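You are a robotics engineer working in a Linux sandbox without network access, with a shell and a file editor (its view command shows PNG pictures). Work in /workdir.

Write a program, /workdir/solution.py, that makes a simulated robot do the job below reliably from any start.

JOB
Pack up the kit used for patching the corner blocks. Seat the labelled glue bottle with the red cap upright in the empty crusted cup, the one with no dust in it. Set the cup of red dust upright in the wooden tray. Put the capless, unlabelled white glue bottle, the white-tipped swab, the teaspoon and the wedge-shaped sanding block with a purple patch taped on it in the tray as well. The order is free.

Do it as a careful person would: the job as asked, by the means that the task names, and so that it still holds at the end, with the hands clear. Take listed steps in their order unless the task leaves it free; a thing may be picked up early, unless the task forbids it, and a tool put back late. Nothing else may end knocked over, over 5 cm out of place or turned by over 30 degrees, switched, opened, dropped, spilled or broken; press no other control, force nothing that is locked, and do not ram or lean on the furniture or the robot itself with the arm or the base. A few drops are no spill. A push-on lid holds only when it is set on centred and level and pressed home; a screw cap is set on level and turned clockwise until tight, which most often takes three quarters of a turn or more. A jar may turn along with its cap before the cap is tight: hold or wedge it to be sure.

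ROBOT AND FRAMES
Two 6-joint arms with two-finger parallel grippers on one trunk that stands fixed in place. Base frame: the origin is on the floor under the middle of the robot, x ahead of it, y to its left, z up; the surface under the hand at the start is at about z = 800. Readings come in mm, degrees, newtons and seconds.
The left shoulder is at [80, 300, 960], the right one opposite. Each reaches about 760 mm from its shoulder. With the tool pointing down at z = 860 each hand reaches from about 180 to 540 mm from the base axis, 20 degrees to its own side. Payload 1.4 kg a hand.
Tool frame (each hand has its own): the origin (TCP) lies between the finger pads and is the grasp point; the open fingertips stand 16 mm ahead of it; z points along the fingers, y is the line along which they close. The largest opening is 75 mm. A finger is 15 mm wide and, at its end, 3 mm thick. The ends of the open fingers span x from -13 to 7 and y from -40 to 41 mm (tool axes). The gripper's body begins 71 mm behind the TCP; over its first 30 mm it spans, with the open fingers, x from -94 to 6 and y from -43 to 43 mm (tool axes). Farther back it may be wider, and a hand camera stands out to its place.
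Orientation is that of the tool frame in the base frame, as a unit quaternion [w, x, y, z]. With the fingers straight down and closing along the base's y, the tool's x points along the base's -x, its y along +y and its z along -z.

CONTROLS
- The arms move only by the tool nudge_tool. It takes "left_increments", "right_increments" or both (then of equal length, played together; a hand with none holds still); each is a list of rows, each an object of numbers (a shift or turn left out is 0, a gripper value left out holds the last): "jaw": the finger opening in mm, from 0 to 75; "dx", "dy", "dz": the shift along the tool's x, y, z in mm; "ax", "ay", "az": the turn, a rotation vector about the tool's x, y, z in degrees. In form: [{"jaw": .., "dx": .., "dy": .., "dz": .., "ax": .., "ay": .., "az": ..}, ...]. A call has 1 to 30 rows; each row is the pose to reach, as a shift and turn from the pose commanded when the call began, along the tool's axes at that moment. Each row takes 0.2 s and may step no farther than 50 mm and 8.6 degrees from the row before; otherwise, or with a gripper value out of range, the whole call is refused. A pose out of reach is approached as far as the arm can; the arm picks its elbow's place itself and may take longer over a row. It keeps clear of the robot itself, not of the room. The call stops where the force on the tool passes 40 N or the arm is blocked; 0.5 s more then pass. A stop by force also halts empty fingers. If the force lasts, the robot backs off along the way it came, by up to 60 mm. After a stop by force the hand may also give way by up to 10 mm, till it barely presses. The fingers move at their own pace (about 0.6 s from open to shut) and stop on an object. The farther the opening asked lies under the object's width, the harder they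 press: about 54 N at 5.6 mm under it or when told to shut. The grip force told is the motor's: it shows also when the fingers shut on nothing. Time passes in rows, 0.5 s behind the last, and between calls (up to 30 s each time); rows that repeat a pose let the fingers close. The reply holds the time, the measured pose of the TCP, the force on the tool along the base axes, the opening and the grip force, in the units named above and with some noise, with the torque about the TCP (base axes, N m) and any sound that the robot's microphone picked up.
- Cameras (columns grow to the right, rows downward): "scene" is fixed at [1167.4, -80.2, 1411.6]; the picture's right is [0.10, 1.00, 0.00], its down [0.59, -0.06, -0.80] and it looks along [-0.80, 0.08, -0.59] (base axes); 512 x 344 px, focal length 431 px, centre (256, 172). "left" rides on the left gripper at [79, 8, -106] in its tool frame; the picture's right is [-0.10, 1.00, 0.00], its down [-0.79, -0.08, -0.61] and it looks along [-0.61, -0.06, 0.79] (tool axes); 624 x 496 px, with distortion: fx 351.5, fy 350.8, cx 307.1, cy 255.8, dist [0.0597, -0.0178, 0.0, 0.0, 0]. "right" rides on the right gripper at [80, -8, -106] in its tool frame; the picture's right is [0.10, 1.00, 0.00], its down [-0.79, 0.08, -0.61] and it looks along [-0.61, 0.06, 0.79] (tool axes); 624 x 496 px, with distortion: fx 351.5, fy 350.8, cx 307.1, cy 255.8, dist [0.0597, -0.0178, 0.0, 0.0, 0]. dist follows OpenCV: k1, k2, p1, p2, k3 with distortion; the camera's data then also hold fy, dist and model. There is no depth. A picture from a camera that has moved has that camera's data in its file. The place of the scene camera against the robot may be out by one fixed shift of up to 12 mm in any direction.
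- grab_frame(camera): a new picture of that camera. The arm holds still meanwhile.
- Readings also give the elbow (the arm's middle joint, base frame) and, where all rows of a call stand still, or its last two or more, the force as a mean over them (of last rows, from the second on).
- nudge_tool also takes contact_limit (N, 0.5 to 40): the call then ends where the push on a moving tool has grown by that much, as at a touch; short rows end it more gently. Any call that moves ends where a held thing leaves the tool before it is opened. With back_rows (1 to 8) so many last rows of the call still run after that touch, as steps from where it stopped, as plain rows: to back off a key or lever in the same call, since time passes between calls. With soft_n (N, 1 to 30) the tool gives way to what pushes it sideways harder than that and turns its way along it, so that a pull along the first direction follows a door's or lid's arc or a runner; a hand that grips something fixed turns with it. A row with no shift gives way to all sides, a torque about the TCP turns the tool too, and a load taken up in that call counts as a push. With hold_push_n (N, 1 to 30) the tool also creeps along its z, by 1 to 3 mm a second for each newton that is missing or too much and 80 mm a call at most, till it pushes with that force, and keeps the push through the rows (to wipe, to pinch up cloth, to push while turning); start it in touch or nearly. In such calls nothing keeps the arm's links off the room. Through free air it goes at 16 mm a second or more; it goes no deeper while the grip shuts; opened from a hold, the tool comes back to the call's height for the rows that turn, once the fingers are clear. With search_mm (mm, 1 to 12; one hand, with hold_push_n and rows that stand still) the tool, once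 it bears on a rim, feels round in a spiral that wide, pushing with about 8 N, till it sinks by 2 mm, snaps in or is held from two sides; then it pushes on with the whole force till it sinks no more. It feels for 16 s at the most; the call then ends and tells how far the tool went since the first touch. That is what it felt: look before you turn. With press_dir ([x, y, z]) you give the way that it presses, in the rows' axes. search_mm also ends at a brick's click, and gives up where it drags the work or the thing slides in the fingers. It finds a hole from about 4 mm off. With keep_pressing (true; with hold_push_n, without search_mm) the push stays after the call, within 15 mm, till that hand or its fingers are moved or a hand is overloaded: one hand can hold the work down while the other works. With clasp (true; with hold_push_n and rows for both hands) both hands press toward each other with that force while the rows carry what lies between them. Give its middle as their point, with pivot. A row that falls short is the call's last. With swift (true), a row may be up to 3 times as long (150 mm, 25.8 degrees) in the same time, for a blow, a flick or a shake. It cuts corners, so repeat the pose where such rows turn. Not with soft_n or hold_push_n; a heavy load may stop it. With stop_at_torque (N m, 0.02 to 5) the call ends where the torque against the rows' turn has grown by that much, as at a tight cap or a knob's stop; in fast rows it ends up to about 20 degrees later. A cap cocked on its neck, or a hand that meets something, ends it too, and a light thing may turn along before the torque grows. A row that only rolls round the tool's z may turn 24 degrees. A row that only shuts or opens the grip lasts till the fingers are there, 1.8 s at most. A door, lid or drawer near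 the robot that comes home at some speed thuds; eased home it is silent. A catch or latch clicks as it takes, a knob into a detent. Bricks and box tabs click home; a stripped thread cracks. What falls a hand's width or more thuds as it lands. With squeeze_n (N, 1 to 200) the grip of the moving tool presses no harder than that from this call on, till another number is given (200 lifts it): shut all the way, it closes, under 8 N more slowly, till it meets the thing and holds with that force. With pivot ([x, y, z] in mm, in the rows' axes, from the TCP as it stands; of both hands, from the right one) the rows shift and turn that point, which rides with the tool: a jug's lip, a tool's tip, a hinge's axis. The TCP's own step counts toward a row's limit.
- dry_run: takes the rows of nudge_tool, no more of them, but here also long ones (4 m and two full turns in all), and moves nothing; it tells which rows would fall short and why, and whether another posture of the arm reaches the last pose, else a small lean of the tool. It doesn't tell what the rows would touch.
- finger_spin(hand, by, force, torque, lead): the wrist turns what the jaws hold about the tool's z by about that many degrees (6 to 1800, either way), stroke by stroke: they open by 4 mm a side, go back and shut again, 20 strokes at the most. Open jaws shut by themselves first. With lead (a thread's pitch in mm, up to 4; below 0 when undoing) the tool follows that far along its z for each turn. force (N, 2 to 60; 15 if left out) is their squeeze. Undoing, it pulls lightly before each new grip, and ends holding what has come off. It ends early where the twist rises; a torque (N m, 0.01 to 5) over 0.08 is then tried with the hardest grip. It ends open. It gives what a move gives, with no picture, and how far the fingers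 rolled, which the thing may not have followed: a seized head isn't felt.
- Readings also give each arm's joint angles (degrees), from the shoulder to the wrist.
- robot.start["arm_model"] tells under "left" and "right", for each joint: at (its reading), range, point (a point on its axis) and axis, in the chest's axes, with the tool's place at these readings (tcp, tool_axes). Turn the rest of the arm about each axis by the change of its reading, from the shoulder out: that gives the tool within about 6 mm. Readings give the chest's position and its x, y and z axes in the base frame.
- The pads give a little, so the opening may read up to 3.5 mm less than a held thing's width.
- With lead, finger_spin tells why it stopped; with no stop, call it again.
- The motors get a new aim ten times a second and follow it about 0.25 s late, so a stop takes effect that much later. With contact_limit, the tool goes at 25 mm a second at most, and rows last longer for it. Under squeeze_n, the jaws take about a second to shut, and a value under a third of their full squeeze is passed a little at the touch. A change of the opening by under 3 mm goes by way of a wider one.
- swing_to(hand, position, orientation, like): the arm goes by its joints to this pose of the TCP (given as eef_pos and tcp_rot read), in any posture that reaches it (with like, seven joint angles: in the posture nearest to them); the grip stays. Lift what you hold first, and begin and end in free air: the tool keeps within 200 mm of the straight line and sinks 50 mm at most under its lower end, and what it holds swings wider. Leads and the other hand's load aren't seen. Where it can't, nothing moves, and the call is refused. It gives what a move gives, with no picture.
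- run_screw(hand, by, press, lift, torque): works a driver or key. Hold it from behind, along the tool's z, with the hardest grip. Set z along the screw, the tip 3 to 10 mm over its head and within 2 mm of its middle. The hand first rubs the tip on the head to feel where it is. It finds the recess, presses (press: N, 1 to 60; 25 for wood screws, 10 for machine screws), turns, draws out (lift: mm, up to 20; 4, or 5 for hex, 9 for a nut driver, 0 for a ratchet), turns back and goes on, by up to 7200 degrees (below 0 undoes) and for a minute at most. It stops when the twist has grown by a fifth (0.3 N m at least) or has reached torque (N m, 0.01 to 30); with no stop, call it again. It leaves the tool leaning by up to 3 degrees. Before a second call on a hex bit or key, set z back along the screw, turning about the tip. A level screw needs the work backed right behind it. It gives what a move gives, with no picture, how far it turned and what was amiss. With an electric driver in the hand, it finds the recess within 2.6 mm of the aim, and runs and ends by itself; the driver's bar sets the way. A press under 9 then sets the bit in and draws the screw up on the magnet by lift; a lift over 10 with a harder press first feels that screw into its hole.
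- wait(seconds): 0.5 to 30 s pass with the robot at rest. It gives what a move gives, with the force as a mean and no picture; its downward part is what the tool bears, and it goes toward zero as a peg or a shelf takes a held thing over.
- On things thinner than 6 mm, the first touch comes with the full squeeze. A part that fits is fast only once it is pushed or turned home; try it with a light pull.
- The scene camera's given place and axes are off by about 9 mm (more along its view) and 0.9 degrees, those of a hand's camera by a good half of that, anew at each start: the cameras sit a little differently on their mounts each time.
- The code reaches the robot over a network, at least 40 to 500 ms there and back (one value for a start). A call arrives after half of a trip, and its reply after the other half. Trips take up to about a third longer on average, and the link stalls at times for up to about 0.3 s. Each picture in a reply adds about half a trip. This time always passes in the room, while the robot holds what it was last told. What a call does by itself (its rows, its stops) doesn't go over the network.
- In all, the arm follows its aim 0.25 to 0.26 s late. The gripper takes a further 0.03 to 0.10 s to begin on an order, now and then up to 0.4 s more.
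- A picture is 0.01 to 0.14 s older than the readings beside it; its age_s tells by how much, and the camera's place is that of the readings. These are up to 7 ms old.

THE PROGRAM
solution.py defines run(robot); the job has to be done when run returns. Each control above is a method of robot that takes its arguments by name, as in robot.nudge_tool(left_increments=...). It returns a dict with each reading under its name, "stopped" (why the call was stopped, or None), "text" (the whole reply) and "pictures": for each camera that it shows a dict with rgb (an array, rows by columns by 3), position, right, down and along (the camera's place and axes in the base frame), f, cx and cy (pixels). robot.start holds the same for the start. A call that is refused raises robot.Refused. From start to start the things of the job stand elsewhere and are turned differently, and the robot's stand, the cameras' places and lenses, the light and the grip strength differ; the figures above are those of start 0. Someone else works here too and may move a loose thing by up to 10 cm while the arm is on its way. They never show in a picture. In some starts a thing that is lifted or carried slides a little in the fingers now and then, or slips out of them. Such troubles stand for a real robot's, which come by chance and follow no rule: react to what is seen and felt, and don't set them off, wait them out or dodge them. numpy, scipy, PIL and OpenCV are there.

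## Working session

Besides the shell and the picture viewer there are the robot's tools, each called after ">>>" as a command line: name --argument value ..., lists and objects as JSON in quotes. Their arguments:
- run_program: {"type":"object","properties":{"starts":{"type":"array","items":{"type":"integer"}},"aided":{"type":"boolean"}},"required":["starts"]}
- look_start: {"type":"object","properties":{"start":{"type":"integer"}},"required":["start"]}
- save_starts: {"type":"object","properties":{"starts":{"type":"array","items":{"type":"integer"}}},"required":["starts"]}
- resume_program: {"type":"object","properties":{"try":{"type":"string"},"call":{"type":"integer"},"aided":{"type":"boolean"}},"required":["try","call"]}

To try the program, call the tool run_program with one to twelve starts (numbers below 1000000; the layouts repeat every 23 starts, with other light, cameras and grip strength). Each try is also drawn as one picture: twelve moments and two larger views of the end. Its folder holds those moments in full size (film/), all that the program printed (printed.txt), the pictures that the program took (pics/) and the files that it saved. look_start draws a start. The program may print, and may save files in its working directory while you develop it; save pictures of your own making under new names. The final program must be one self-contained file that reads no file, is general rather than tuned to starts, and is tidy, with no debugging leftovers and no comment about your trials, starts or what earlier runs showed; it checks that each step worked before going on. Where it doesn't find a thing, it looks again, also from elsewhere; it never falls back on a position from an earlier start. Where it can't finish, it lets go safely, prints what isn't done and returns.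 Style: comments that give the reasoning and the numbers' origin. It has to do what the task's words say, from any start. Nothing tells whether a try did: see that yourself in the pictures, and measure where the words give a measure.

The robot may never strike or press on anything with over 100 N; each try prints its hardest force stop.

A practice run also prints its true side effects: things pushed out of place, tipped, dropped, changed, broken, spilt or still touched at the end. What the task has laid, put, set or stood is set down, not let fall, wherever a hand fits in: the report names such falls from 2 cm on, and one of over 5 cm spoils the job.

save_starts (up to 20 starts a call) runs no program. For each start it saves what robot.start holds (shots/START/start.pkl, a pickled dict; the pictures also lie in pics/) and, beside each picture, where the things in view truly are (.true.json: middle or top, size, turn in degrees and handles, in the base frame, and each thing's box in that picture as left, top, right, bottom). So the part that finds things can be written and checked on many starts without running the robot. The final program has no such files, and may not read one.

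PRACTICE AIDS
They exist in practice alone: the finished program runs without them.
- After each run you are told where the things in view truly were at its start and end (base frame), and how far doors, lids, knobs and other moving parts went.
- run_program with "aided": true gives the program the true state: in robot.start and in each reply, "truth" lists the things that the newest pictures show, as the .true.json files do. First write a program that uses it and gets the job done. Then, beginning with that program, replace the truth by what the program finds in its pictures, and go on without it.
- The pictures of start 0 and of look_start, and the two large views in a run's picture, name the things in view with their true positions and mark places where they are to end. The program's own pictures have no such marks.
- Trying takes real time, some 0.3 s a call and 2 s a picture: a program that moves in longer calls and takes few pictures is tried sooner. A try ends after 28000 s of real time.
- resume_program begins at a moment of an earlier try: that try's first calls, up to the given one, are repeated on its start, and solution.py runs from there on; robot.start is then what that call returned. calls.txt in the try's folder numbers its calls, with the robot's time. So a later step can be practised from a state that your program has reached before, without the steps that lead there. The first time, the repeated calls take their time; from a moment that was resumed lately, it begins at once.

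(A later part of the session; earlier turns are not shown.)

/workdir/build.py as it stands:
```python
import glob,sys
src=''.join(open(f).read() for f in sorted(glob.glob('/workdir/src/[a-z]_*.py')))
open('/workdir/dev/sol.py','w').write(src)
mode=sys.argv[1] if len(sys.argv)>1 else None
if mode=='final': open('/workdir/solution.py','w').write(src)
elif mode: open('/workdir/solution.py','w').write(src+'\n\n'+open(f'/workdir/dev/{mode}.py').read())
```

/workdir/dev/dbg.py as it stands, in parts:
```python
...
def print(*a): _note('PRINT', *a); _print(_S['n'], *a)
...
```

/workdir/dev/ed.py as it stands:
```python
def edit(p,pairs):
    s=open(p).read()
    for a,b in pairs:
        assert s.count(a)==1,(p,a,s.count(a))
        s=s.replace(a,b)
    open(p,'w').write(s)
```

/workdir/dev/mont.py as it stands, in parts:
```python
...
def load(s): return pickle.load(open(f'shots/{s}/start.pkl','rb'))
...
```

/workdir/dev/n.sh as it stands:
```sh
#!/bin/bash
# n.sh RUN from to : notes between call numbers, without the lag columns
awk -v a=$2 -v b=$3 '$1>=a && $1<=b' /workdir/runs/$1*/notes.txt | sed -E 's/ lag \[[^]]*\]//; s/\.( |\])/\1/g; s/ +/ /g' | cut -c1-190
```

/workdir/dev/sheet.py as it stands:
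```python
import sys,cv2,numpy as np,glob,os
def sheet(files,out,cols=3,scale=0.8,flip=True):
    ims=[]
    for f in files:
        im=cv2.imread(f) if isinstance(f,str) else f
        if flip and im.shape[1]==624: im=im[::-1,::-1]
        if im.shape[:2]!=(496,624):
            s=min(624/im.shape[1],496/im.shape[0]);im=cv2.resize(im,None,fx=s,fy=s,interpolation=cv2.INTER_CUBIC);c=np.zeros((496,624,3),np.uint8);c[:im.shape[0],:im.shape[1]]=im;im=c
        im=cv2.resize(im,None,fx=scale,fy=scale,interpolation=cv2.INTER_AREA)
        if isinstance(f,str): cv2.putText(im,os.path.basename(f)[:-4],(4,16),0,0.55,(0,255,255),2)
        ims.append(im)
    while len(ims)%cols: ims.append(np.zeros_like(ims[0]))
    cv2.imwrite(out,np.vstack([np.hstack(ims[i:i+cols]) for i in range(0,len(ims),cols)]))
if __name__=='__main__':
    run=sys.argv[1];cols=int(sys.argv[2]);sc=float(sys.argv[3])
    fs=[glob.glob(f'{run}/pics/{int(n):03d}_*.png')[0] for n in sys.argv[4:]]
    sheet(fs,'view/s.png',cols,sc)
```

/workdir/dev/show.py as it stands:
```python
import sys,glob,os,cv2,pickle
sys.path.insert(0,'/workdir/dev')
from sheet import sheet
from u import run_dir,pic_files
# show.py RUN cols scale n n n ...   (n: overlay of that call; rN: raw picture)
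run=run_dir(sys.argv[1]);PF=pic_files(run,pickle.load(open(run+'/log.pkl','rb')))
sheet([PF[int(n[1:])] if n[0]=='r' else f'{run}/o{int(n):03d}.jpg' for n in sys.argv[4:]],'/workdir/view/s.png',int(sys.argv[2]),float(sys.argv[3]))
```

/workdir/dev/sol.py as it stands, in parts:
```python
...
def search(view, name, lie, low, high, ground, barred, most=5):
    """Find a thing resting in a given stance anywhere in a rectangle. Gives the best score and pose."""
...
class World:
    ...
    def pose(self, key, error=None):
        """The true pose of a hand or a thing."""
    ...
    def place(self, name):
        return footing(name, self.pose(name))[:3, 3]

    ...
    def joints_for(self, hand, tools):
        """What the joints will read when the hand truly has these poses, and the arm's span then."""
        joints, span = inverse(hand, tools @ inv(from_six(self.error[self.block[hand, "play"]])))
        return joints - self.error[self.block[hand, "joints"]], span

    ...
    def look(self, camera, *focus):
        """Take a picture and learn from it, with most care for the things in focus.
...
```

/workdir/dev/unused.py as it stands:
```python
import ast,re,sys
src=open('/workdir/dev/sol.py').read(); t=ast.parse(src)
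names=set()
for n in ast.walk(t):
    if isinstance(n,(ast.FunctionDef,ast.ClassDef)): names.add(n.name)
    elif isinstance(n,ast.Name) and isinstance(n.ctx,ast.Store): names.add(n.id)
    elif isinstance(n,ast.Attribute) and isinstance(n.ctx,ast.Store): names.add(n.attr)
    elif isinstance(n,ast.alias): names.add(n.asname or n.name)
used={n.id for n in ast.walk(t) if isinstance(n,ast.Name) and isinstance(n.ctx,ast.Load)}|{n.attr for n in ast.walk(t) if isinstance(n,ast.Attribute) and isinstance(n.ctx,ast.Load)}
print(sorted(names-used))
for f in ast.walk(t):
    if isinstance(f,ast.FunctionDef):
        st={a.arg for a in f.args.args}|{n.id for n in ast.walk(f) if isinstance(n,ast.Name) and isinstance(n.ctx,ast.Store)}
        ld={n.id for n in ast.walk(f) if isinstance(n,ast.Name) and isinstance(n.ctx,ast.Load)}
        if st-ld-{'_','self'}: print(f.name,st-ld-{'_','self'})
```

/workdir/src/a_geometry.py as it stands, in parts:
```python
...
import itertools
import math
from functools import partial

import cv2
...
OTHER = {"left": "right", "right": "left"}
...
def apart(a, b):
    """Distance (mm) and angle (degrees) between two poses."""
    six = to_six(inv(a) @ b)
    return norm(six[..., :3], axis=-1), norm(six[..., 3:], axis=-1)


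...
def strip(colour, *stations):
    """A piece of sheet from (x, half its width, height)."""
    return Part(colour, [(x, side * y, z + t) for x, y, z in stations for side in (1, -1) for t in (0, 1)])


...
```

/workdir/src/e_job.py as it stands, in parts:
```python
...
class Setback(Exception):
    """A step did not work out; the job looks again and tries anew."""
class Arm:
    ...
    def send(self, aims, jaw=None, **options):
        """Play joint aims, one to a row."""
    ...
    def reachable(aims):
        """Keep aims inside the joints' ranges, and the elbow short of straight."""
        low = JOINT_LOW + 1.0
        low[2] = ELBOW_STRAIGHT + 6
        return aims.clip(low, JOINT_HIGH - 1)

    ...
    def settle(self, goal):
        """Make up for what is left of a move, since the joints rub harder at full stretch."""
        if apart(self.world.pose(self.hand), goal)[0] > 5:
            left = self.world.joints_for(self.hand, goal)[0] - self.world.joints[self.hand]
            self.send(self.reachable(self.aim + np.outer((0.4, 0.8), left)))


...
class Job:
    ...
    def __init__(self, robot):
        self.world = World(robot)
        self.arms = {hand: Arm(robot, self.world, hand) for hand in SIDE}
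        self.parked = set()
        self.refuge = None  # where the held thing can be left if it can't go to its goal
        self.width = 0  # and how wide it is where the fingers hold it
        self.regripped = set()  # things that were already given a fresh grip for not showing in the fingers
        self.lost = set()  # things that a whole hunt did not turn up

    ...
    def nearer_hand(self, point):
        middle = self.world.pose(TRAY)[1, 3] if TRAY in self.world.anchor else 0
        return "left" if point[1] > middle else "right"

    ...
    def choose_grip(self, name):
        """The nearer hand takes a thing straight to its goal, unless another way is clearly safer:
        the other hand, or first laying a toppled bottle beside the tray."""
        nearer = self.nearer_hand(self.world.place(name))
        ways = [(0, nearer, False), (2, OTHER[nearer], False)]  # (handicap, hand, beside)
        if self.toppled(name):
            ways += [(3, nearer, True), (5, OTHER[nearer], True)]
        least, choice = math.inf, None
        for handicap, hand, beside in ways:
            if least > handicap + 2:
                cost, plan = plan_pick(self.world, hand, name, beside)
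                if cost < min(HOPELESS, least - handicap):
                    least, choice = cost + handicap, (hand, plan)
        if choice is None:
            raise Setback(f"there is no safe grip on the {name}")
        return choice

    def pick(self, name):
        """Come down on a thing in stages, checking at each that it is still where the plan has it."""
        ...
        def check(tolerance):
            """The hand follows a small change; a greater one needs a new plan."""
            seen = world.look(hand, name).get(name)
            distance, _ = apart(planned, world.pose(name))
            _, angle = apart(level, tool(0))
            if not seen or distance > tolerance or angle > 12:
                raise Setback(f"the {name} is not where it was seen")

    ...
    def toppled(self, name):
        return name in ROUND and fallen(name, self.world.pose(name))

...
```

View /workdir/view/s.png

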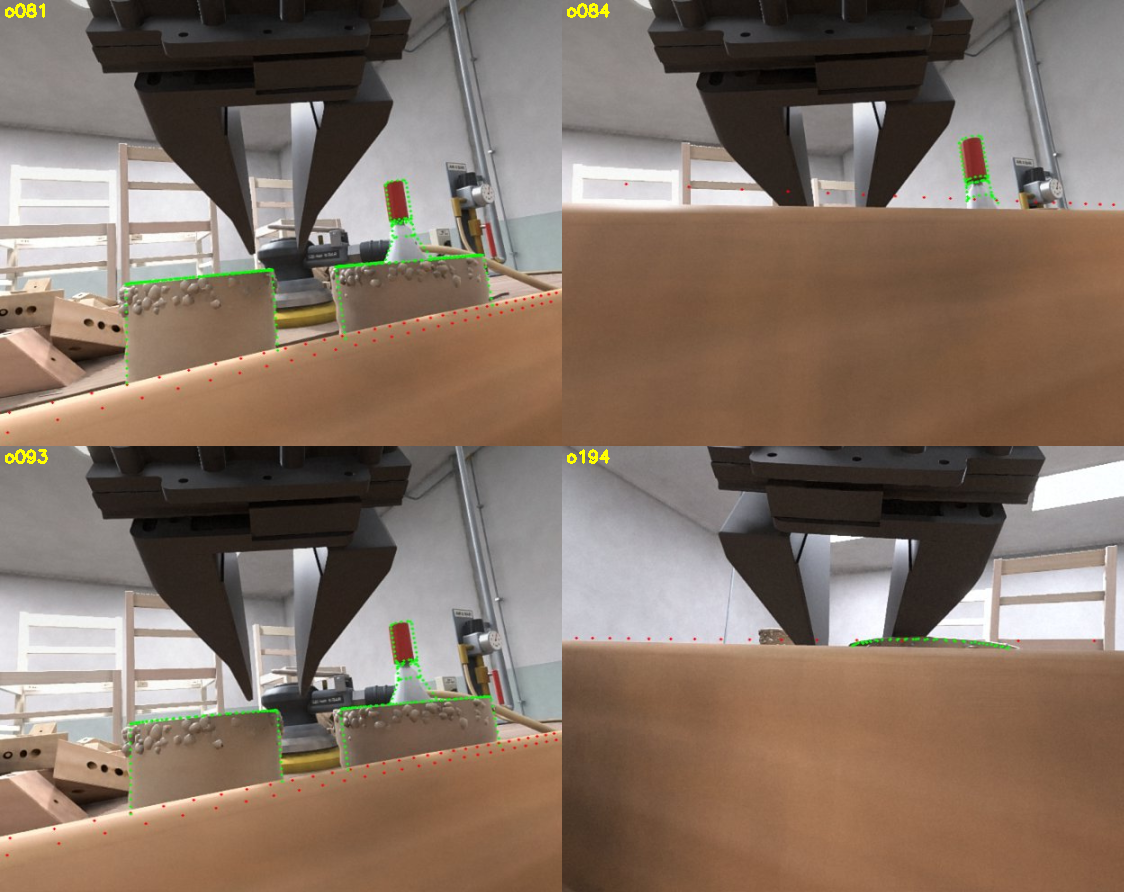

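```bash
cd /workdir && cat > dev/t_moves.py <<'E'
# for each run: calls at which a thing that is not held has moved (truth)
import sys,glob,pickle,numpy as np
for run in sorted(sum((glob.glob('/workdir/runs/'+p+'*') for p in sys.argv[1:]),[])):
    L=pickle.load(open(run+'/log.pkl','rb')); last={}; out=[]
    for i,(name,k,r) in enumerate(L):
        if name not in('grab_frame','start'): continue
        for t in r.get('truth') or []:
            if 'centre' in t and 'size' in t and t['name'] in('wooden tray','bottle cup'):
                c=np.array(t['centre'],float)
                if t['name'] in last and np.linalg.norm(c-last[t['name']][1])>0.6: out.append((t['name'],last[t['name']][0],i,(c-last[t['name']][1]).round(1).tolist()))
                last[t['name']]=(i,c)
    print(run.split('/')[-1],out)
E
python3 dev/t_moves.py 011 015
```

```text
011_start24 []
011_start33 []
011_start34 []
011_start36 []
011_start38 [('wooden tray', 21, 26, [1.0, 0.0, 0.0])]
011_start39 []
011_start42 []
011_start43 [('wooden tray', 21, 26, [1.0, 0.0, 0.0])]
015_start62 []
015_start63 []
015_start64 []
015_start65 []
015_start66 [('wooden tray', 23, 28, [1.0, 0.0, 0.0])]
015_start67 []
015_start68 []
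015_start69 [('wooden tray', 21, 26, [2.0, 1.0, 0.0]), ('wooden tray', 42, 47, [-1.0, 0.0, 0.0]), ('wooden tray', 123, 128, [1.0, 0.0, 0.0])]
015_start70 []
015_start71 []
```

```bash
cd /workdir && dev/n.sh 015_start69 16 27; dev/n.sh 015_start69 38 47; dev/n.sh 015_start69 119 128;  dev/n.sh 011_start38 17 26; python3 dev/show.py 015_start69 2 0.8 21 26 123 128
```

```text
 16 glide r [ 458 -174 849] err [-2.2 -1.1 -3.2] Fz -0.6 op 3.5
 17 look r corr 0.7 0.5 T0.68/2 D0.66/4 L0.62/5 W*0.87/5(dz1 tilt 1 vs 2) S0.63/3
 17 REST r swab 0.1 roll=3 pitch=-0 turn=44 over=-0 rise=61 retreat=16 u=-46 v=-0
 18 glide r [476 6 885] err [ 0.1 -0.4 0.2] Fz -0.5 op 3.5
 19 look r corr 1.3 0.5 T0.68/3 K0.54/2 W*0.73/4(dz2 tilt 3 vs 1)
 20 glide r [476 7 836] err [ 0.9 -1.8 -0.1] Fz 1.7 op 3.5
 21 look r corr 0.9 0.2 T0.62/3 W*0.70/4(dz2 tilt 3 vs 2)
 22 glide r [476 8 820] err [-0.1 -1.5 5 ] Fz 3.8 op 3.5
 23 grip 14 -> 14.3 0.1
 23 stand swab [474 21 808] [0]
 24 glide r [476 -10 887] err [-0.5 -0.4 -3.3] Fz -3.1 op 14.5
 25 grip 75 -> 75.0 0.1
 26 look r corr 0.5 0.3 T0.68/1 B0.49/2 W0.70/4
 27 glide r [ 372 -169 990] err [ 0.7 -0.9 1.2] Fz -3.8 op 75.0
 38 look r corr 0.6 0.2 T0.69/1 L0.64/5 S*0.69/5(dz-1 tilt 0 vs 1)
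 38 REST r teaspoon 0.2 roll=-11 pitch=-0 turn=38 over=-1 rise=61 retreat=15 u=-22 v=11
 39 glide r [498 30 889] err [-0 -1.4 -1.9] Fz -3.0 op 5.1
 40 look r corr 1.6 0.5 T0.67/2 K0.58/1 W0.72/4 S*0.72/6(dz-2 tilt 10 vs 11)
 41 glide r [498 31 841] err [-1.2 -0.4 -2.1] Fz 0.4 op 5.1
 42 look r corr 0.8 0.1 T0.66/2 K0.55/2 W0.80/4 S*0.68/5(dz-2 tilt 10 vs 11)
 43 glide r [498 31 826] err [-0.7 -1.6 0.1] Fz 2.7 op 5.1
 44 grip 16 -> 16.1 0.0
 44 stand teaspoon [501 32 808] [0]
 45 glide r [503 16 889] err [ 1 -0 -2.5] Fz -2.0 op 16.1
 46 grip 75 -> 75.0 0.1
 47 look r corr 1.1 0.2 T0.69/2 B0.56/3 W0.75/4 S0.68/5
119 look l corr 0.6 0.4 C0.48/7 L0.37/7 B0.63/6 K*0.63/10(dz-0 tilt 3 vs 0)
119 REST l sanding block 1.5 roll=2 pitch=0 turn=-0 over=-0 rise=66 retreat=32 u=19 v=45
120 glide l [538 73 894] err [ 3.8 3.7 -2.9] Fz -3.2 op 30.6
121 look l corr 1.4 0.5 T0.55/5 C0.58/7 D0.64/6 L0.55/7 K*0.64/7(dz-2 tilt 1 vs 2) W0.73/6 S0.58/4
122 glide l [538 73 839] err [ 0.5 2.9 -4.4] Fz 1.2 op 30.6
123 look l corr 1.5 0.2 T0.73/5 C0.63/7 D0.67/6 L0.44/7 K*0.53/7(dz-1 tilt 2 vs 3)
124 glide l [538 73 824] err [1.3 2 1.3] Fz 2.6 op 30.6
125 grip 42 -> 41.6 0.1
125 stand sanding block [539 73 808] [0]
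126 glide l [539 107 893] err [ 1.7 3.7 -2.2] Fz -1.7 op 41.6
127 grip 75 -> 74.5 0.0
128 look l corr 1.9 0.3 T0.55/6 C0.63/7 D0.51/6 K0.83/6 W0.75/6 S0.46/4
 17 look r corr 0.7 0.3 T0.74/13 C0.59/10 D0.62/14 L0.59/10 W*0.89/12(dz1 tilt 1 vs 2) S0.64/12
 17 REST r swab 0.1 roll=5 pitch=-1 turn=42 over=-1 rise=62 retreat=16 u=-46 v=-0
 18 glide r [489 -48 886] err [-1.9 -1.1 0.1] Fz 0.3 op 3.5
 19 look r corr 3.2 0.5 T0.67/12 K0.64/14 W*0.73/11(dz0 tilt 6 vs 7)
 20 glide r [487 -48 836] err [-1.4 -0.1 0.3] Fz 0.7 op 3.5
 21 look r corr 0.6 0.1 T0.64/12 W*0.63/11(dz1 tilt 5 vs 6)
 22 glide r [487 -48 821] err [ 0.1 -1.2 3.6] Fz 3.2 op 3.5
 23 grip 15 -> 15.4 0.0
 23 stand swab [485 -37 808]
 24 glide r [487 -64 887] err [-0.5 -1.1 -2.4] Fz -2.9 op 15.4
 25 grip 75 -> 75.1 0.0
 26 look r corr 1.1 0.5 T0.67/11 B0.50/12 K0.61/14 W0.71/10
```

View /workdir/view/s.png

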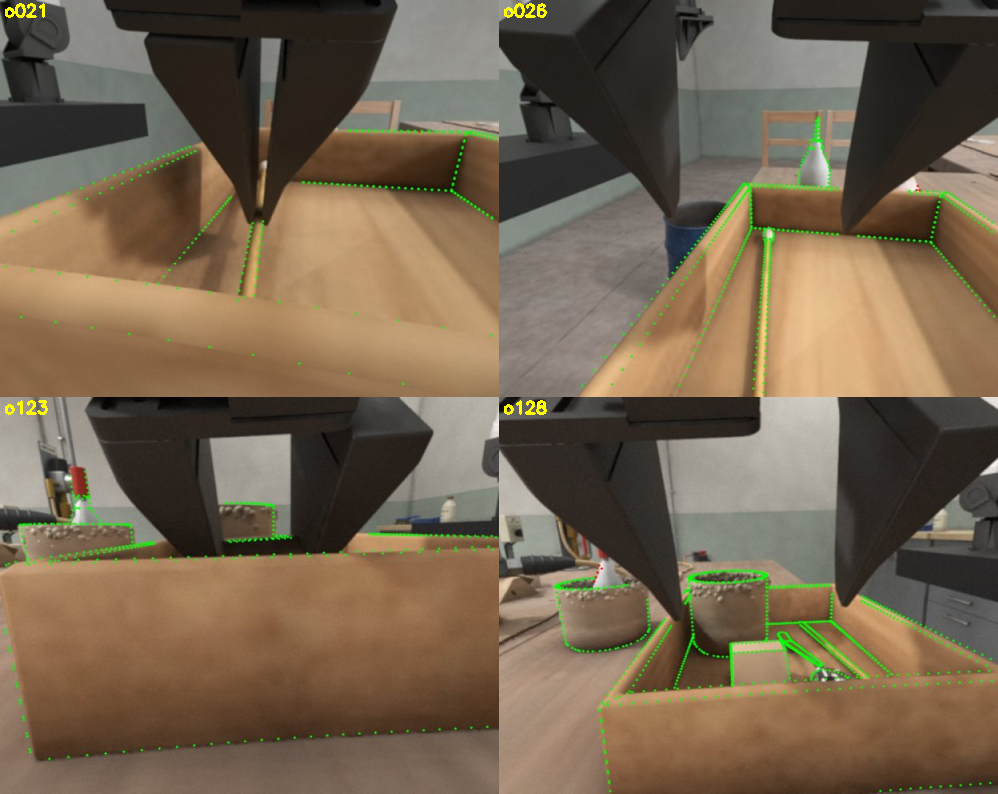

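```bash
cd /workdir && grep -h settle runs/015_*/notes.txt | python3 -c "
import sys,re,numpy as np
for l in sys.stdin:
    e=np.array(re.search(r'err \[([^]]*)\]',l)[1].split(),float)
    if np.linalg.norm(e)>3.9: print(l.strip()[:150])
"; awk '$1>=82 && $1<=83' runs/015_start64/notes.txt; awk '$1>=78 && $1<=79' runs/015_start69/notes.txt; grep -h PICK runs/015_*/notes.txt runs/011_*/notes.txt | awk '{c=$0; sub(/ along.*/,"",c); n=split(c,a," "); if (a[n]+0>1.5) print FILENAME, substr($0,1,100)}'
```

```text
55   settle r [ 558. -355.  892.] err [3.1 0.6 3.2] lag [ 0.   0.8 -0.1  0.2 -0.1  0.2] Fz 1.9 op 49.8
13   settle r [ 466. -204.  818.] err [-3.9 -0.2 -0.7] lag [-0.3  0.9 -0.1 -0.7  0.2 -0.1] Fz 2.4 op 36.0
83   settle l [681. -57. 857.] err [ 2.9 -2.   7.2] lag [ 0.1  1.5 -0.4  1.5  0.3  0.2] Fz 2.9 op 20.1
95   settle l [680. -58. 857.] err [ 2.4 -0.5  6.2] lag [ 0.2  1.1  0.3  0.5 -0.3  0.3] Fz 2.0 op 22.3
107   settle l [678. -57. 858.] err [ 3.3 -1.2  4.5] lag [ 0.1  0.9 -0.1  1.5 -0.  -0.1] Fz 0.5 op 20.1
119   settle l [677. -58. 857.] err [ 1.7 -0.9  4. ] lag [ 0.1  1.1 -0.2  0.6 -0.1 -0.2] Fz 1.4 op 21.7
131   settle l [676. -57. 857.] err [ 1.7 -2.   3.1] lag [-0.2  1.4 -1.1  1.2  0.  -0.2] Fz 1.6 op 21.7
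121   settle l [409. 232. 843.] err [-2.4  0.4 -3.5] lag [-0.1  0.4  0.2 -0.2  0.1 -0.1] Fz 1.6 op 60.0
79   settle l [751. 126. 858.] err [ 2.6 -1.4  4.4] lag [-0.1  1.2 -0.7  2.1 -0.   0.1] Fz 0.8 op 20.2
115   settle l [594. 240. 822.] err [ 1.1  2.6 -3.3] lag [-0.7 -0.3  1.6 -0.6 -0.2 -0.5] Fz 1.4 op 59.8
136   settle l [499. 198. 838.] err [ 2.7  3.  -1.7] lag [-0.6 -0.   0.3 -0.8  0.4 -0.5] Fz 1.2 op 58.7
72   settle r [ 532. -223.  892.] err [-0.4 -1.2 -6.9] lag [ 0.2 -0.9  0.5 -0.2 -0.2 -0.2] Fz -0.2 op 49.8
116   settle l [620. 144. 822.] err [-0.4 -2.6  3.6] lag [-0.   0.6  0.4 -1.3  0.6 -0.5] Fz 0.8 op 61.1
 82   glide l [681. -57. 857.] err [ 1.  -1.2  8.8] lag [ 0.1  2.2 -2.4  2.   0.1  0.3] Fz 1.4 op 20.1
 83   settle l [681. -57. 857.] err [ 2.9 -2.   7.2] lag [ 0.1  1.5 -0.4  1.5  0.3  0.2] Fz 2.9 op 20.1
 78   glide l [751. 126. 858.] err [ 1.9 -2.8  6.9] lag [-0.   0.8  0.1  0.6 -0.3 -0.2] Fz 0.7 op 20.2
 79   settle l [751. 126. 858.] err [ 2.6 -1.4  4.4] lag [-0.1  1.2 -0.7  2.1 -0.   0.1] Fz 0.8 op 20.2
-  76 PICK l dust cup 3.1 along=-7 height=57 tilt=61 opening=20 roll=0 pitch=-2 turn=31 over=0 rise=72
-  88 PICK l dust cup 3.4 along=-8 height=58 tilt=62 opening=22 roll=0 pitch=-1 turn=23 over=0 rise=68
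- 100 PICK l dust cup 3.1 along=-7 height=58 tilt=61 opening=21 roll=-0 pitch=-2 turn=20 over=1 rise=5
- 112 PICK l dust cup 3.5 along=-8 height=57 tilt=61 opening=21 roll=1 pitch=-1 turn=38 over=0 rise=52
- 124 PICK l dust cup 2.9 along=-8 height=57 tilt=60 opening=22 roll=1 pitch=-1 turn=24 over=0 rise=65
- 185 PICK l dust cup 5.6 along=-8 height=59 tilt=64 opening=23 roll=1 pitch=-0 turn=47 over=0 rise=56
-  72 PICK l dust cup 3.1 along=-8 height=58 tilt=60 opening=20 roll=-0 pitch=1 turn=52 over=-1 rise=8
- 130 PICK l capless bottle 2.3 along=0 height=39 tilt=35 opening=58 roll=0 pitch=-2 turn=25 over=1 ri
-  76 PICK l dust cup 2.6 along=-1 height=56 tilt=53 opening=25 roll=-1 pitch=-2 turn=15 over=1 rise=7
-  49 PICK r labelled bottle 62.8 along=0 height=92 tilt=48 opening=50 roll=-2 pitch=4 turn=-24 over=-
-  49 PICK l labelled bottle 90.9 along=-2 height=92 tilt=64 opening=47 roll=-2 pitch=4 turn=25 over=-
-  51 PICK r labelled bottle 63.0 along=-0 height=92 tilt=50 opening=50 roll=-2 pitch=4 turn=-29 over=
-  51 PICK l labelled bottle 90.9 along=-2 height=92 tilt=64 opening=46 roll=-2 pitch=4 turn=18 over=-
-  53 PICK r labelled bottle 63.3 along=-0 height=92 tilt=63 opening=50 roll=2 pitch=4 turn=30 over=-0
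-  53 PICK l labelled bottle 91.2 along=-2 height=92 tilt=64 opening=48 roll=-2 pitch=4 turn=19 over=1
-  55 PICK r labelled bottle 63.1 along=-0 height=92 tilt=44 opening=46 roll=2 pitch=4 turn=20 over=-1
-  55 PICK l labelled bottle 91.5 along=-2 height=92 tilt=64 opening=50 roll=-2 pitch=4 turn=20 over=-
- 106 PICK l capless bottle 1.8 along=0 height=44 tilt=35 opening=60 roll=1 pitch=2 turn=32 over=0 ris
-  72 PICK l dust cup 1.8 along=-3 height=59 tilt=47 opening=26 roll=-0 pitch=-4 turn=49 over=-0 rise=
- 124 PICK l capless bottle 2.2 along=0 height=41 tilt=37 opening=60 roll=1 pitch=-0 turn=29 over=0 ri
-  73 PICK l dust cup 3.6 along=-8 height=58 tilt=62 opening=21 roll=-2 pitch=-1 turn=48 over=0 rise=6
-  94 PICK l sanding block 1.6 along=-4 height=23 tilt=30 opening=67 roll=-3 pitch=1 turn=41 over=-1 r
```

```bash
cd /workdir && grep -l "labelled bottle 62.8" runs/01[15]*/notes.txt; grep -l "settle r \[ 532. -223" runs/015*/notes.txt; awk '$1>=64 && $1<=77' runs/015_start70/notes.txt | cut -c1-170;  grep -h -B1 "settle r \[ 558. -355" runs/015*/notes.txt; grep -h -B1 settle runs/015_*/notes.txt | grep -v '^--' | paste - - | awk '$1!=$(NF/2+1)' | wc -l
```

```text
runs/011_start33/notes.txt
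runs/015_start70/notes.txt
 64   glide r [ 423. -240.  990.] err [-0.  -1.  -4.7] lag [-0.2  0.2 -1.   0.8 -0.2  0.4] Fz -1.8 op 74.6
 65 look r corr 1.9 0.3 T0.75/7 C0.65/9 L0.67/7 K0.71/11 W0.73/6 S0.64/8
 65 PICK r labelled bottle 0.0 along=-0 height=92 tilt=44 opening=50 roll=-0 pitch=-0 turn=-1 over=-0 rise=62 retreat=15 u=-0 v=0 skew=0 heading=-1 flip=-1 up=70 back=24
 66   glide r [ 508. -226.  962.] err [ 0.4 -0.4 -3.6] lag [ 0.2 -1.1  0.3 -0.2 -0.2  0.2] Fz 0.8 op 74.6
 67 look r corr 1.8 0.4 C0.62/9 D0.65/11 L0.69/7
 68   grip 50 -> 49.8 0.1
 69   glide r [ 524. -224.  916.] err [-1.9  0.  -4.9] lag [ 0.2  0.2  0.4 -0.7  0.1  0.2] Fz 2.0 op 49.8
 70 look r corr 0.9 0.0 C0.64/9 D0.58/11 L0.59/7
 71   glide r [ 532. -223.  892.] err [-0.8 -0.7 -6.9] lag [ 0.1 -0.2  0.6 -0.4 -0.2 -0.2] Fz 2.1 op 49.8
 72   settle r [ 532. -223.  892.] err [-0.4 -1.2 -6.9] lag [ 0.2 -0.9  0.5 -0.2 -0.2 -0.2] Fz -0.2 op 49.8
 73 look r corr 1.2 0.2 C0.59/9 D0.57/10 L0.50/7
 74   grip 0 -> 12.5 17.3
 75   glide r [ 521. -224.  923.] err [-1.1 -0.1 -6.7] lag [-0.  -1.4 -0.6  0.4  0.  -0. ] Fz -2.7 op 12.5
 76 look r corr 0.2 0.2 C0.62/9 D0.61/10 L*0.47/8(dz-0 tilt 1 vs 0)
 76 REST r labelled bottle 0.0 roll=-0 pitch=-0 turn=0 over=0 rise=61 retreat=15 u=-1 v=-0
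 77   glide r [ 632. -123.  950.] err [-2.  -0.6 -9.9] lag [ 0.3  0.1  0.1 -0.6  0.2 -0.4] Fz 0.3 op 12.5
 55   glide r [ 558. -355.  892.] err [3.1 0.6 3.2] lag [ 0.   0.8 -0.1  0.2 -0.1  0.2] Fz 1.9 op 49.8
 55   settle r [ 558. -355.  892.] err [3.1 0.6 3.2] lag [ 0.   0.8 -0.1  0.2 -0.1  0.2] Fz 1.9 op 49.8
11
```

```bash
cd /workdir && cat > /tmp/tidy3.py <<'E'
import sys; sys.path.insert(0,'/workdir/dev')
from ed import edit
edit('src/a_geometry.py',[('import math\n','import math\nfrom collections import Counter\n')])
edit('src/e_job.py',[
('''        """Make up for what is left of a move, since the joints rub harder at full stretch."""
        if apart(self.world.pose(self.hand), goal)[0] > 5:
            left = self.world.joints_for(self.hand, goal)[0] - self.world.joints[self.hand]
            self.send(self.reachable(self.aim + np.outer((0.4, 0.8), left)))
''','''        """Make up for what is left of a move down, so that a stretched arm's grip is not too shallow."""
        if (self.world.pose(self.hand) - goal)[2, 3] > 5:
            left = self.world.joints_for(self.hand, goal)[0] - self.world.joints[self.hand]
            self.send(self.reachable(self.aim + np.outer((0.5, 1), left)))
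'''),
('''        self.lost = set()''','''        self.tries = Counter()  # how often each hand has gone for each thing
        self.lost = set()'''),
('''        """The nearer hand takes a thing straight to its goal, unless another way is clearly safer:
        the other hand, or first laying a toppled bottle beside the tray."""
        nearer = self.nearer_hand(self.world.place(name))
        ways = [(0, nearer, False), (2, OTHER[nearer], False)]  # (handicap, hand, beside)
        if self.toppled(name):
            ways += [(3, nearer, True), (5, OTHER[nearer], True)]
        least, choice = math.inf, None
        for handicap, hand, beside in ways:
            if least > handicap + 2:
''','''        """The nearer hand takes a thing straight to its goal, unless another way is clearly safer:
        the other hand, or first laying a toppled bottle beside the tray. Each try counts against
        the hand that made it, so that what fails again and again is tried from the other side."""
        nearer = self.nearer_hand(self.world.place(name))
        least, choice = math.inf, None
        for beside, hand in itertools.product({False, self.toppled(name)}, (nearer, OTHER[nearer])):
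            handicap = 3 * beside + (hand != nearer) + 0.7 * self.tries[hand, name]
            if least > handicap + 0.5:
'''),
('''            raise Setback(f"there is no safe grip on the {name}")
        return choice
''','''            raise Setback(f"there is no safe grip on the {name}")
        self.tries[choice[0], name] += 1
        return choice
'''),
('''            """The hand follows a small change; a greater one needs a new plan."""
            seen = world.look(hand, name).get(name)
''','''            """The hand follows a small change; a greater one needs a new plan."""
            gone = world.look(hand, name).get(name) == 0  # from low down the tray's wall may merely hide it
'''),
('if not seen or distance > tolerance','if gone or distance > tolerance'),
('''        for beside, hand in itertools.product({False, self.toppled(name)}, (nearer, OTHER[nearer])):
''','''        for beside, hand in itertools.product((False, True)[:1 + self.toppled(name)], (nearer, OTHER[nearer])):
'''),
])
E
python3 /tmp/tidy3.py && python3 build.py dbg && python3 dev/unused.py && sed -n '/def choose_grip/,/def pick/p' src/e_job.py; cat dev/t_dry.py
```

```text
['_', '__init__', 'run']
    def choose_grip(self, name):
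        """The nearer hand takes a thing straight to its goal, unless another way is clearly safer:
        the other hand, or first laying a toppled bottle beside the tray. Each try counts against
        the hand that made it, so that what fails again and again is tried from the other side."""
        nearer = self.nearer_hand(self.world.place(name))
        least, choice = math.inf, None
        for beside, hand in itertools.product((False, True)[:1 + self.toppled(name)], (nearer, OTHER[nearer])):
            handicap = 3 * beside + (hand != nearer) + 0.7 * self.tries[hand, name]
            if least > handicap + 0.5:
                cost, plan = plan_pick(self.world, hand, name, beside)
                if cost < min(HOPELESS, least - handicap):
                    least, choice = cost + handicap, (hand, plan)
        if choice is None:
            raise Setback(f"there is no safe grip on the {name}")
        self.tries[choice[0], name] += 1
        return choice

    def pick(self, name):
# kinematic dry run of the whole job on the 23 layouts: least true gap along every move
from t_plan import *
import sol
class Robot:
    class Refused(Exception): pass
def job(x):
    s,code=x;exec(code,vars(sol));t0=time.time()
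    w=make(s);J=Job.__new__(Job);J.world=w;J.arms={h:Arm(None,w,h) for h in SIDE};J.parked=set();J.lost=set();J.regripped=set()
    w.proven=set(w.anchor);w.look=lambda cam,*f:{n:1. for n in w.anchor};rec=[];st={'tag':'','rows':0}
    def send(arm,aims,jaw=None,**k):
        h=arm.hand;name=w.held(h);st['rows']+=len(aims)
        if jaw is not None: w.opening[h]=max(jaw,GRIPS[st['name']]['width']) if jaw==0 else jaw
        path=np.vstack([w.joints[h],aims]);path=np.array([a+(b-a)*t for a,b in zip(path,path[1:]) for t in(.33,.66,1)])
        if st["tag"]=="travel":
            tools=forward(h,path);pts,rad=hand_points(w.opening[h]);P=apply(tools,pts);best=(99,)
            for o,p in w.standing().items():
                g=(gap(o,p,P)-rad).min(-1)
                if name: g=np.minimum(g,gap(o,p,apply(tools@w.anchor[name],SKINS[name])).min(-1))
                best=min(best,(round(float(g.min())),AB[o],AB.get(name,"-"),round(float(min(g[0],g[-1]))),h[0])) if g.min()<min(g[0],g[-1])-2 else best
            rec.append(best);st["top"]=max(st.get("top",0),tools[:,2,3].max() if name else 0);st["span"]=max(st.get("span",0),inverse(h,tools)[1].max())
        arm.aim=aims[-1].copy();w.joints[h]=aims[-1].copy()
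    Arm.send=send
    if not hasattr(Arm,'t0'): Arm.t0=Arm.travel
    def travel(a,*x,**k):
        st['tag']='travel';a.t0(*x,**k);st['tag']=''
    Arm.travel=travel
    for h,arm in J.arms.items(): arm.glide([shift(z=90)@w.pose(h)])
    for n in GOALS:
        st['name']=n
        if n in w.anchor:
            try: J.fetch(n)
            except Setback as e: rec.append((-99,str(e)));J.recover()
    return s,sorted(rec)[:3],round(st["top"]),round(st["span"]),st["rows"],round(time.time()-t0)
if __name__=='__main__':
    from multiprocessing import Pool
    for r in Pool(2).map(job,[(s,sys.argv[1] if len(sys.argv)>1 else '') for s in range(23)]): print(*r)
```

```bash
cd /workdir && sed -i 's/J.regripped=set()/J.regripped=set();J.tries=Counter()/; s/arm.aim=aims\[-1\].copy();/arm.support=0;arm.aim=aims[-1].copy();/' dev/t_dry.py && grep -H "PRINT" runs/0{09,10,11,12,13,15}_*/notes.txt | grep -v "practice" | sed 's/runs.//; s/.notes.txt//; s/PRINT Setback: //' | cut -c1-130; cat runs/014*/printed.txt; ls runs | wc -l
```

```text
009_start0: 39 the right arm was stopped: stopped in row 10 (right hand): the held thing left the tool; the commanded pose is now 
009_start0: 88 the teaspoon was not found.
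009_start0:128 the teaspoon was not found.
009_start0:168 the teaspoon was not found.
009_start0:258 PRINT Not done: the teaspoon is not in the tray.
009_start2:129 the capless bottle or the tray has shifted.
009_start2:134 the capless bottle or the tray has shifted.
009_start2:139 the capless bottle or the tray has shifted.
009_start5: 48 the teaspoon or the tray has shifted.
010_start0: 30 the teaspoon is not where it was seen.
010_start2:129 the capless bottle or the tray has shifted.
010_start24: 94 the labelled bottle was not found.
010_start24:134 the labelled bottle was not found.
010_start24:174 the labelled bottle was not found.
010_start24:214 the labelled bottle was not found.
010_start24:239 the sanding block is not where it was seen.
010_start24:256 the sanding block or the tray has shifted.
010_start24:257 there is no safe place for the sanding block.
010_start24:258 there is no safe place for the sanding block.
010_start24:288 PRINT Not done: the labelled bottle is not in the empty cup.
010_start24:288 PRINT Not done: the sanding block is not in the tray.
010_start29:104 the left arm was stopped: stopped in row 7 (left hand): the held thing left the tool; the commanded pose is now th
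010_start29:144 the capless bottle or the tray has shifted.
010_start31: 43 the teaspoon or the tray has shifted.
011_start33: 49 there is no safe grip on the labelled bottle.
011_start33: 51 there is no safe grip on the labelled bottle.
011_start33: 53 there is no safe grip on the labelled bottle.
011_start33: 55 there is no safe grip on the labelled bottle.
011_start36: 33 the teaspoon is not where it was seen.
011_start39: 33 the teaspoon is not where it was seen.
012_start47:150 there is no safe grip on the capless bottle.
012_start47:152 there is no safe grip on the capless bottle.
012_start47:154 there is no safe grip on the capless bottle.
012_start47:156 there is no safe grip on the capless bottle.
012_start47:165 there is no safe grip on the capless bottle.
012_start47:167 there is no safe grip on the capless bottle.
012_start47:169 there is no safe grip on the capless bottle.
012_start47:171 there is no safe grip on the capless bottle.
012_start47:173 there is no safe grip on the capless bottle.
012_start47:180 PRINT Not done: the capless bottle was not seen in the tray.
012_start51:153 the sanding block or the tray has shifted.
013_start49: 74 the right arm was stopped: stopped in row 6 (right hand): the held thing left the tool; the commanded pose is now 
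013_start49:158 the left arm was stopped: it fell short.
013_start49:160 the left arm was stopped: it fell short.
013_start49:168 the left arm was stopped: it fell short.
013_start57: 72 the teaspoon is not where it was seen.
013_start57:245 the fingers missed the capless bottle.
015_start64: 84 the dust cup is not where it was seen.
015_start64: 96 the dust cup is not where it was seen.
015_start64:108 the dust cup is not where it was seen.
015_start64:120 the dust cup is not where it was seen.
015_start64:132 the dust cup is not where it was seen.
015_start66: 32 the teaspoon is not where it was seen.
015_start69: 84 the left arm was stopped: stopped in row 10 (left hand): the held thing left the tool; the commanded pose is now t
015_start70: 40 the right arm was stopped: stopped in row 8 (right hand): the held thing left the tool; the commanded pose is now 
Setback: the capless bottle slid down in the fingers.
52
```

```bash
cd /workdir && dev/n.sh 009_start0 28 44; dev/n.sh 010_start29 98 110; python3 - <<'E'
import pickle,numpy as np
for run,c in (('009_start0',39),('010_start29',104),('013_start49',74),('015_start69',84),('015_start70',40)):
    L=pickle.load(open(f'/workdir/runs/{run}/log.pkl','rb'))
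    n,k,r=L[c]; h='left' if 'left_increments' in k else 'right'
    prev=[x[2] for x in L[:c] if h+'_eef_pos' in x[2]][-1]
    print(run,len(k[h+'_increments']),prev[h+'_eef_pos'],'->',r[h+'_eef_pos'],r[h+'_opening'],r[h+'_grip_force'],round(r['clock']-prev['clock'],1),[l for l in r['text'].split('\n') if 'sound' in l or 'hear' in l or 'thud' in l])
E
```

```text
 28 look r corr 1.8 0.4 T0.76/8 C0.68/7 D0.62/10 L0.66/3 B0.51/11 W0.64/6 S0.68/6
 28 PICK r teaspoon 0.3 along=4 height=2 tilt=23 opening=34 roll=-11 pitch=-0 turn=47 over=-1 rise=67 retreat=13 u=-21 v=9 skew=0 heading=4 flip=-1 up=70 back=22
 29 glide r [ 454 -136 889] err [-0.3 -1.1 -2.7] Fz -0.1 op 74.9
 30 look r corr 2.3 0.1 T0.68/8 C0.59/8 L0.58/3 S0.67/6
 31 grip 34 -> 34.6 0.1
 32 glide r [ 468 -135 844] err [-1.5 -0.4 -2.1] Fz 1.8 op 34.6
 33 look r corr 1.3 0.1 T0.68/8 L0.67/3 S0.61/6
 34 glide r [ 476 -134 819] err [ 0.8 0.2 -0.5] Fz 0.7 op 34.6
 35 look r corr 0.6 0.0 T0.69/8 L0.57/3 S0.62/6
 36 grip 0 -> 4.9 28.1
 37 glide r [ 454 -136 889] err [ 0 -0.7 -1.2] Fz -1.8 op 4.9
 38 look r corr 0.3 0.2 T0.71/8 D0.53/10 L0.63/3 S*0.66/8(dz-1 tilt 1 vs 1)
 38 REST r teaspoon 0.2 roll=-11 pitch=-0 turn=34 over=-1 rise=68 retreat=16 u=-22 v=11
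 39 !! stopped in row 10 (right hand): the held thing left the tool; the commanded pose is now the measured one heard: thud / stopped in row 10 (right hand): the held thing left the tool; th
 39 PRINT Setback: the right arm was stopped: stopped in row 10 (right hand): the held thing left the tool; the commanded pose is now the measured one.
 39 stand teaspoon [ 468 -101 800]
 40 grip 11 -> 10.8 0.2
 41 glide r [ 451 -109 970] err [0.2 0 0.7] Fz -1.2 op 10.8
 42 glide r [ 369 -149 990] err [-1.4 0.4 2.4] Fz 1.1 op 74.5
 43 look r corr 1.4 0.4 T0.75/9 C0.74/8 D0.61/11 L0.66/3 W0.66/7 S0.00/841
 44 glide r [ 406 -192 990] err [-1 -0.3 -1 ] Fz -2.9 op 74.5
 98 look l corr 1.9 0.1 B0.49/9 K0.54/8
 99 glide l [475 229 821] err [-2.2 0.8 -1.2] Fz 2.4 op 61.0
100 look l corr 1.0 0.1 B0.53/9 K0.48/8
101 grip 0 -> 30.6 19.8
102 glide l [469 221 853] err [-1.4 0.4 -1.6] Fz -3.0 op 30.2
103 RELOCATE sanding block
103 look l corr 0.8 0.2 B0.50/9 K*0.53/7(dz4 tilt 1 vs 1)
103 REST l sanding block 0.0 roll=2 pitch=-0 turn=9 over=1 rise=61 retreat=14 u=12 v=39
104 !! stopped in row 7 (left hand): the held thing left the tool; the commanded pose is now the measured one stopped in row 7 (left hand): the held thing left the tool; the commanded pose i
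104 PRINT Setback: the left arm was stopped: stopped in row 7 (left hand): the held thing left the tool; the commanded pose is now the measured one.
104 stand sanding block [465 204 800]
105 grip 12 -> 12.0 0.0
106 glide l [451 191 970] err [-0.5 1.4 -0.8] Fz -1.9 op 12.0
107 glide l [358 229 990] err [-2.4 1.3 -1 ] Fz 1.0 op 74.6
108 look l corr 2.3 0.3 T0.75/12 D0.46/13 B0.59/9 K0.69/7 W0.72/13 S0.65/13
108 PICK l sanding block 0.3 along=-1 height=21 tilt=25 opening=64 roll=-1 pitch=2 turn=20 over=0 rise=50 retreat=19 u=19 v=40 skew=3 heading=6 flip=-0 up=66 back=24
109 glide l [451 202 888] err [-2.1 1.1 -0.5] Fz -0.5 op 74.6
110 look l corr 0.9 0.2 B0.52/9 K0.66/7
009_start0 25 [449.2, -135.3, 885.3] -> [463.8, -96.7, 910.5] 0.0 41.2 5.3 ['heard: thud']
010_start29 30 [461.0, 216.2, 850.6] -> [460.1, 197.5, 900.0] 1.3 0.0 3.9 []
013_start49 6 [508.7, -199.9, 817.5] -> [500.1, -209.5, 848.4] 0.0 41.6 2.2 []
015_start69 19 [736.7, 131.3, 883.7] -> [666.2, 112.9, 961.1] 0.0 41.6 4.4 []
015_start70 28 [552.0, -372.0, 835.7] -> [497.2, -347.5, 886.0] 0.0 43.1 4.0 []
```

```bash
cd /workdir && python3 build.py final && timeout 550 python3 dev/t_dry.py 2>&1 | cut -c1-110 | grep -c -- "-99"; awk 'length>120' solution.py | wc -l; md5sum solution.py; cp solution.py /tmp/final_016.py
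```

```text
0
0
588fc8fc928c8e2f71021e40d731f473  solution.py
```

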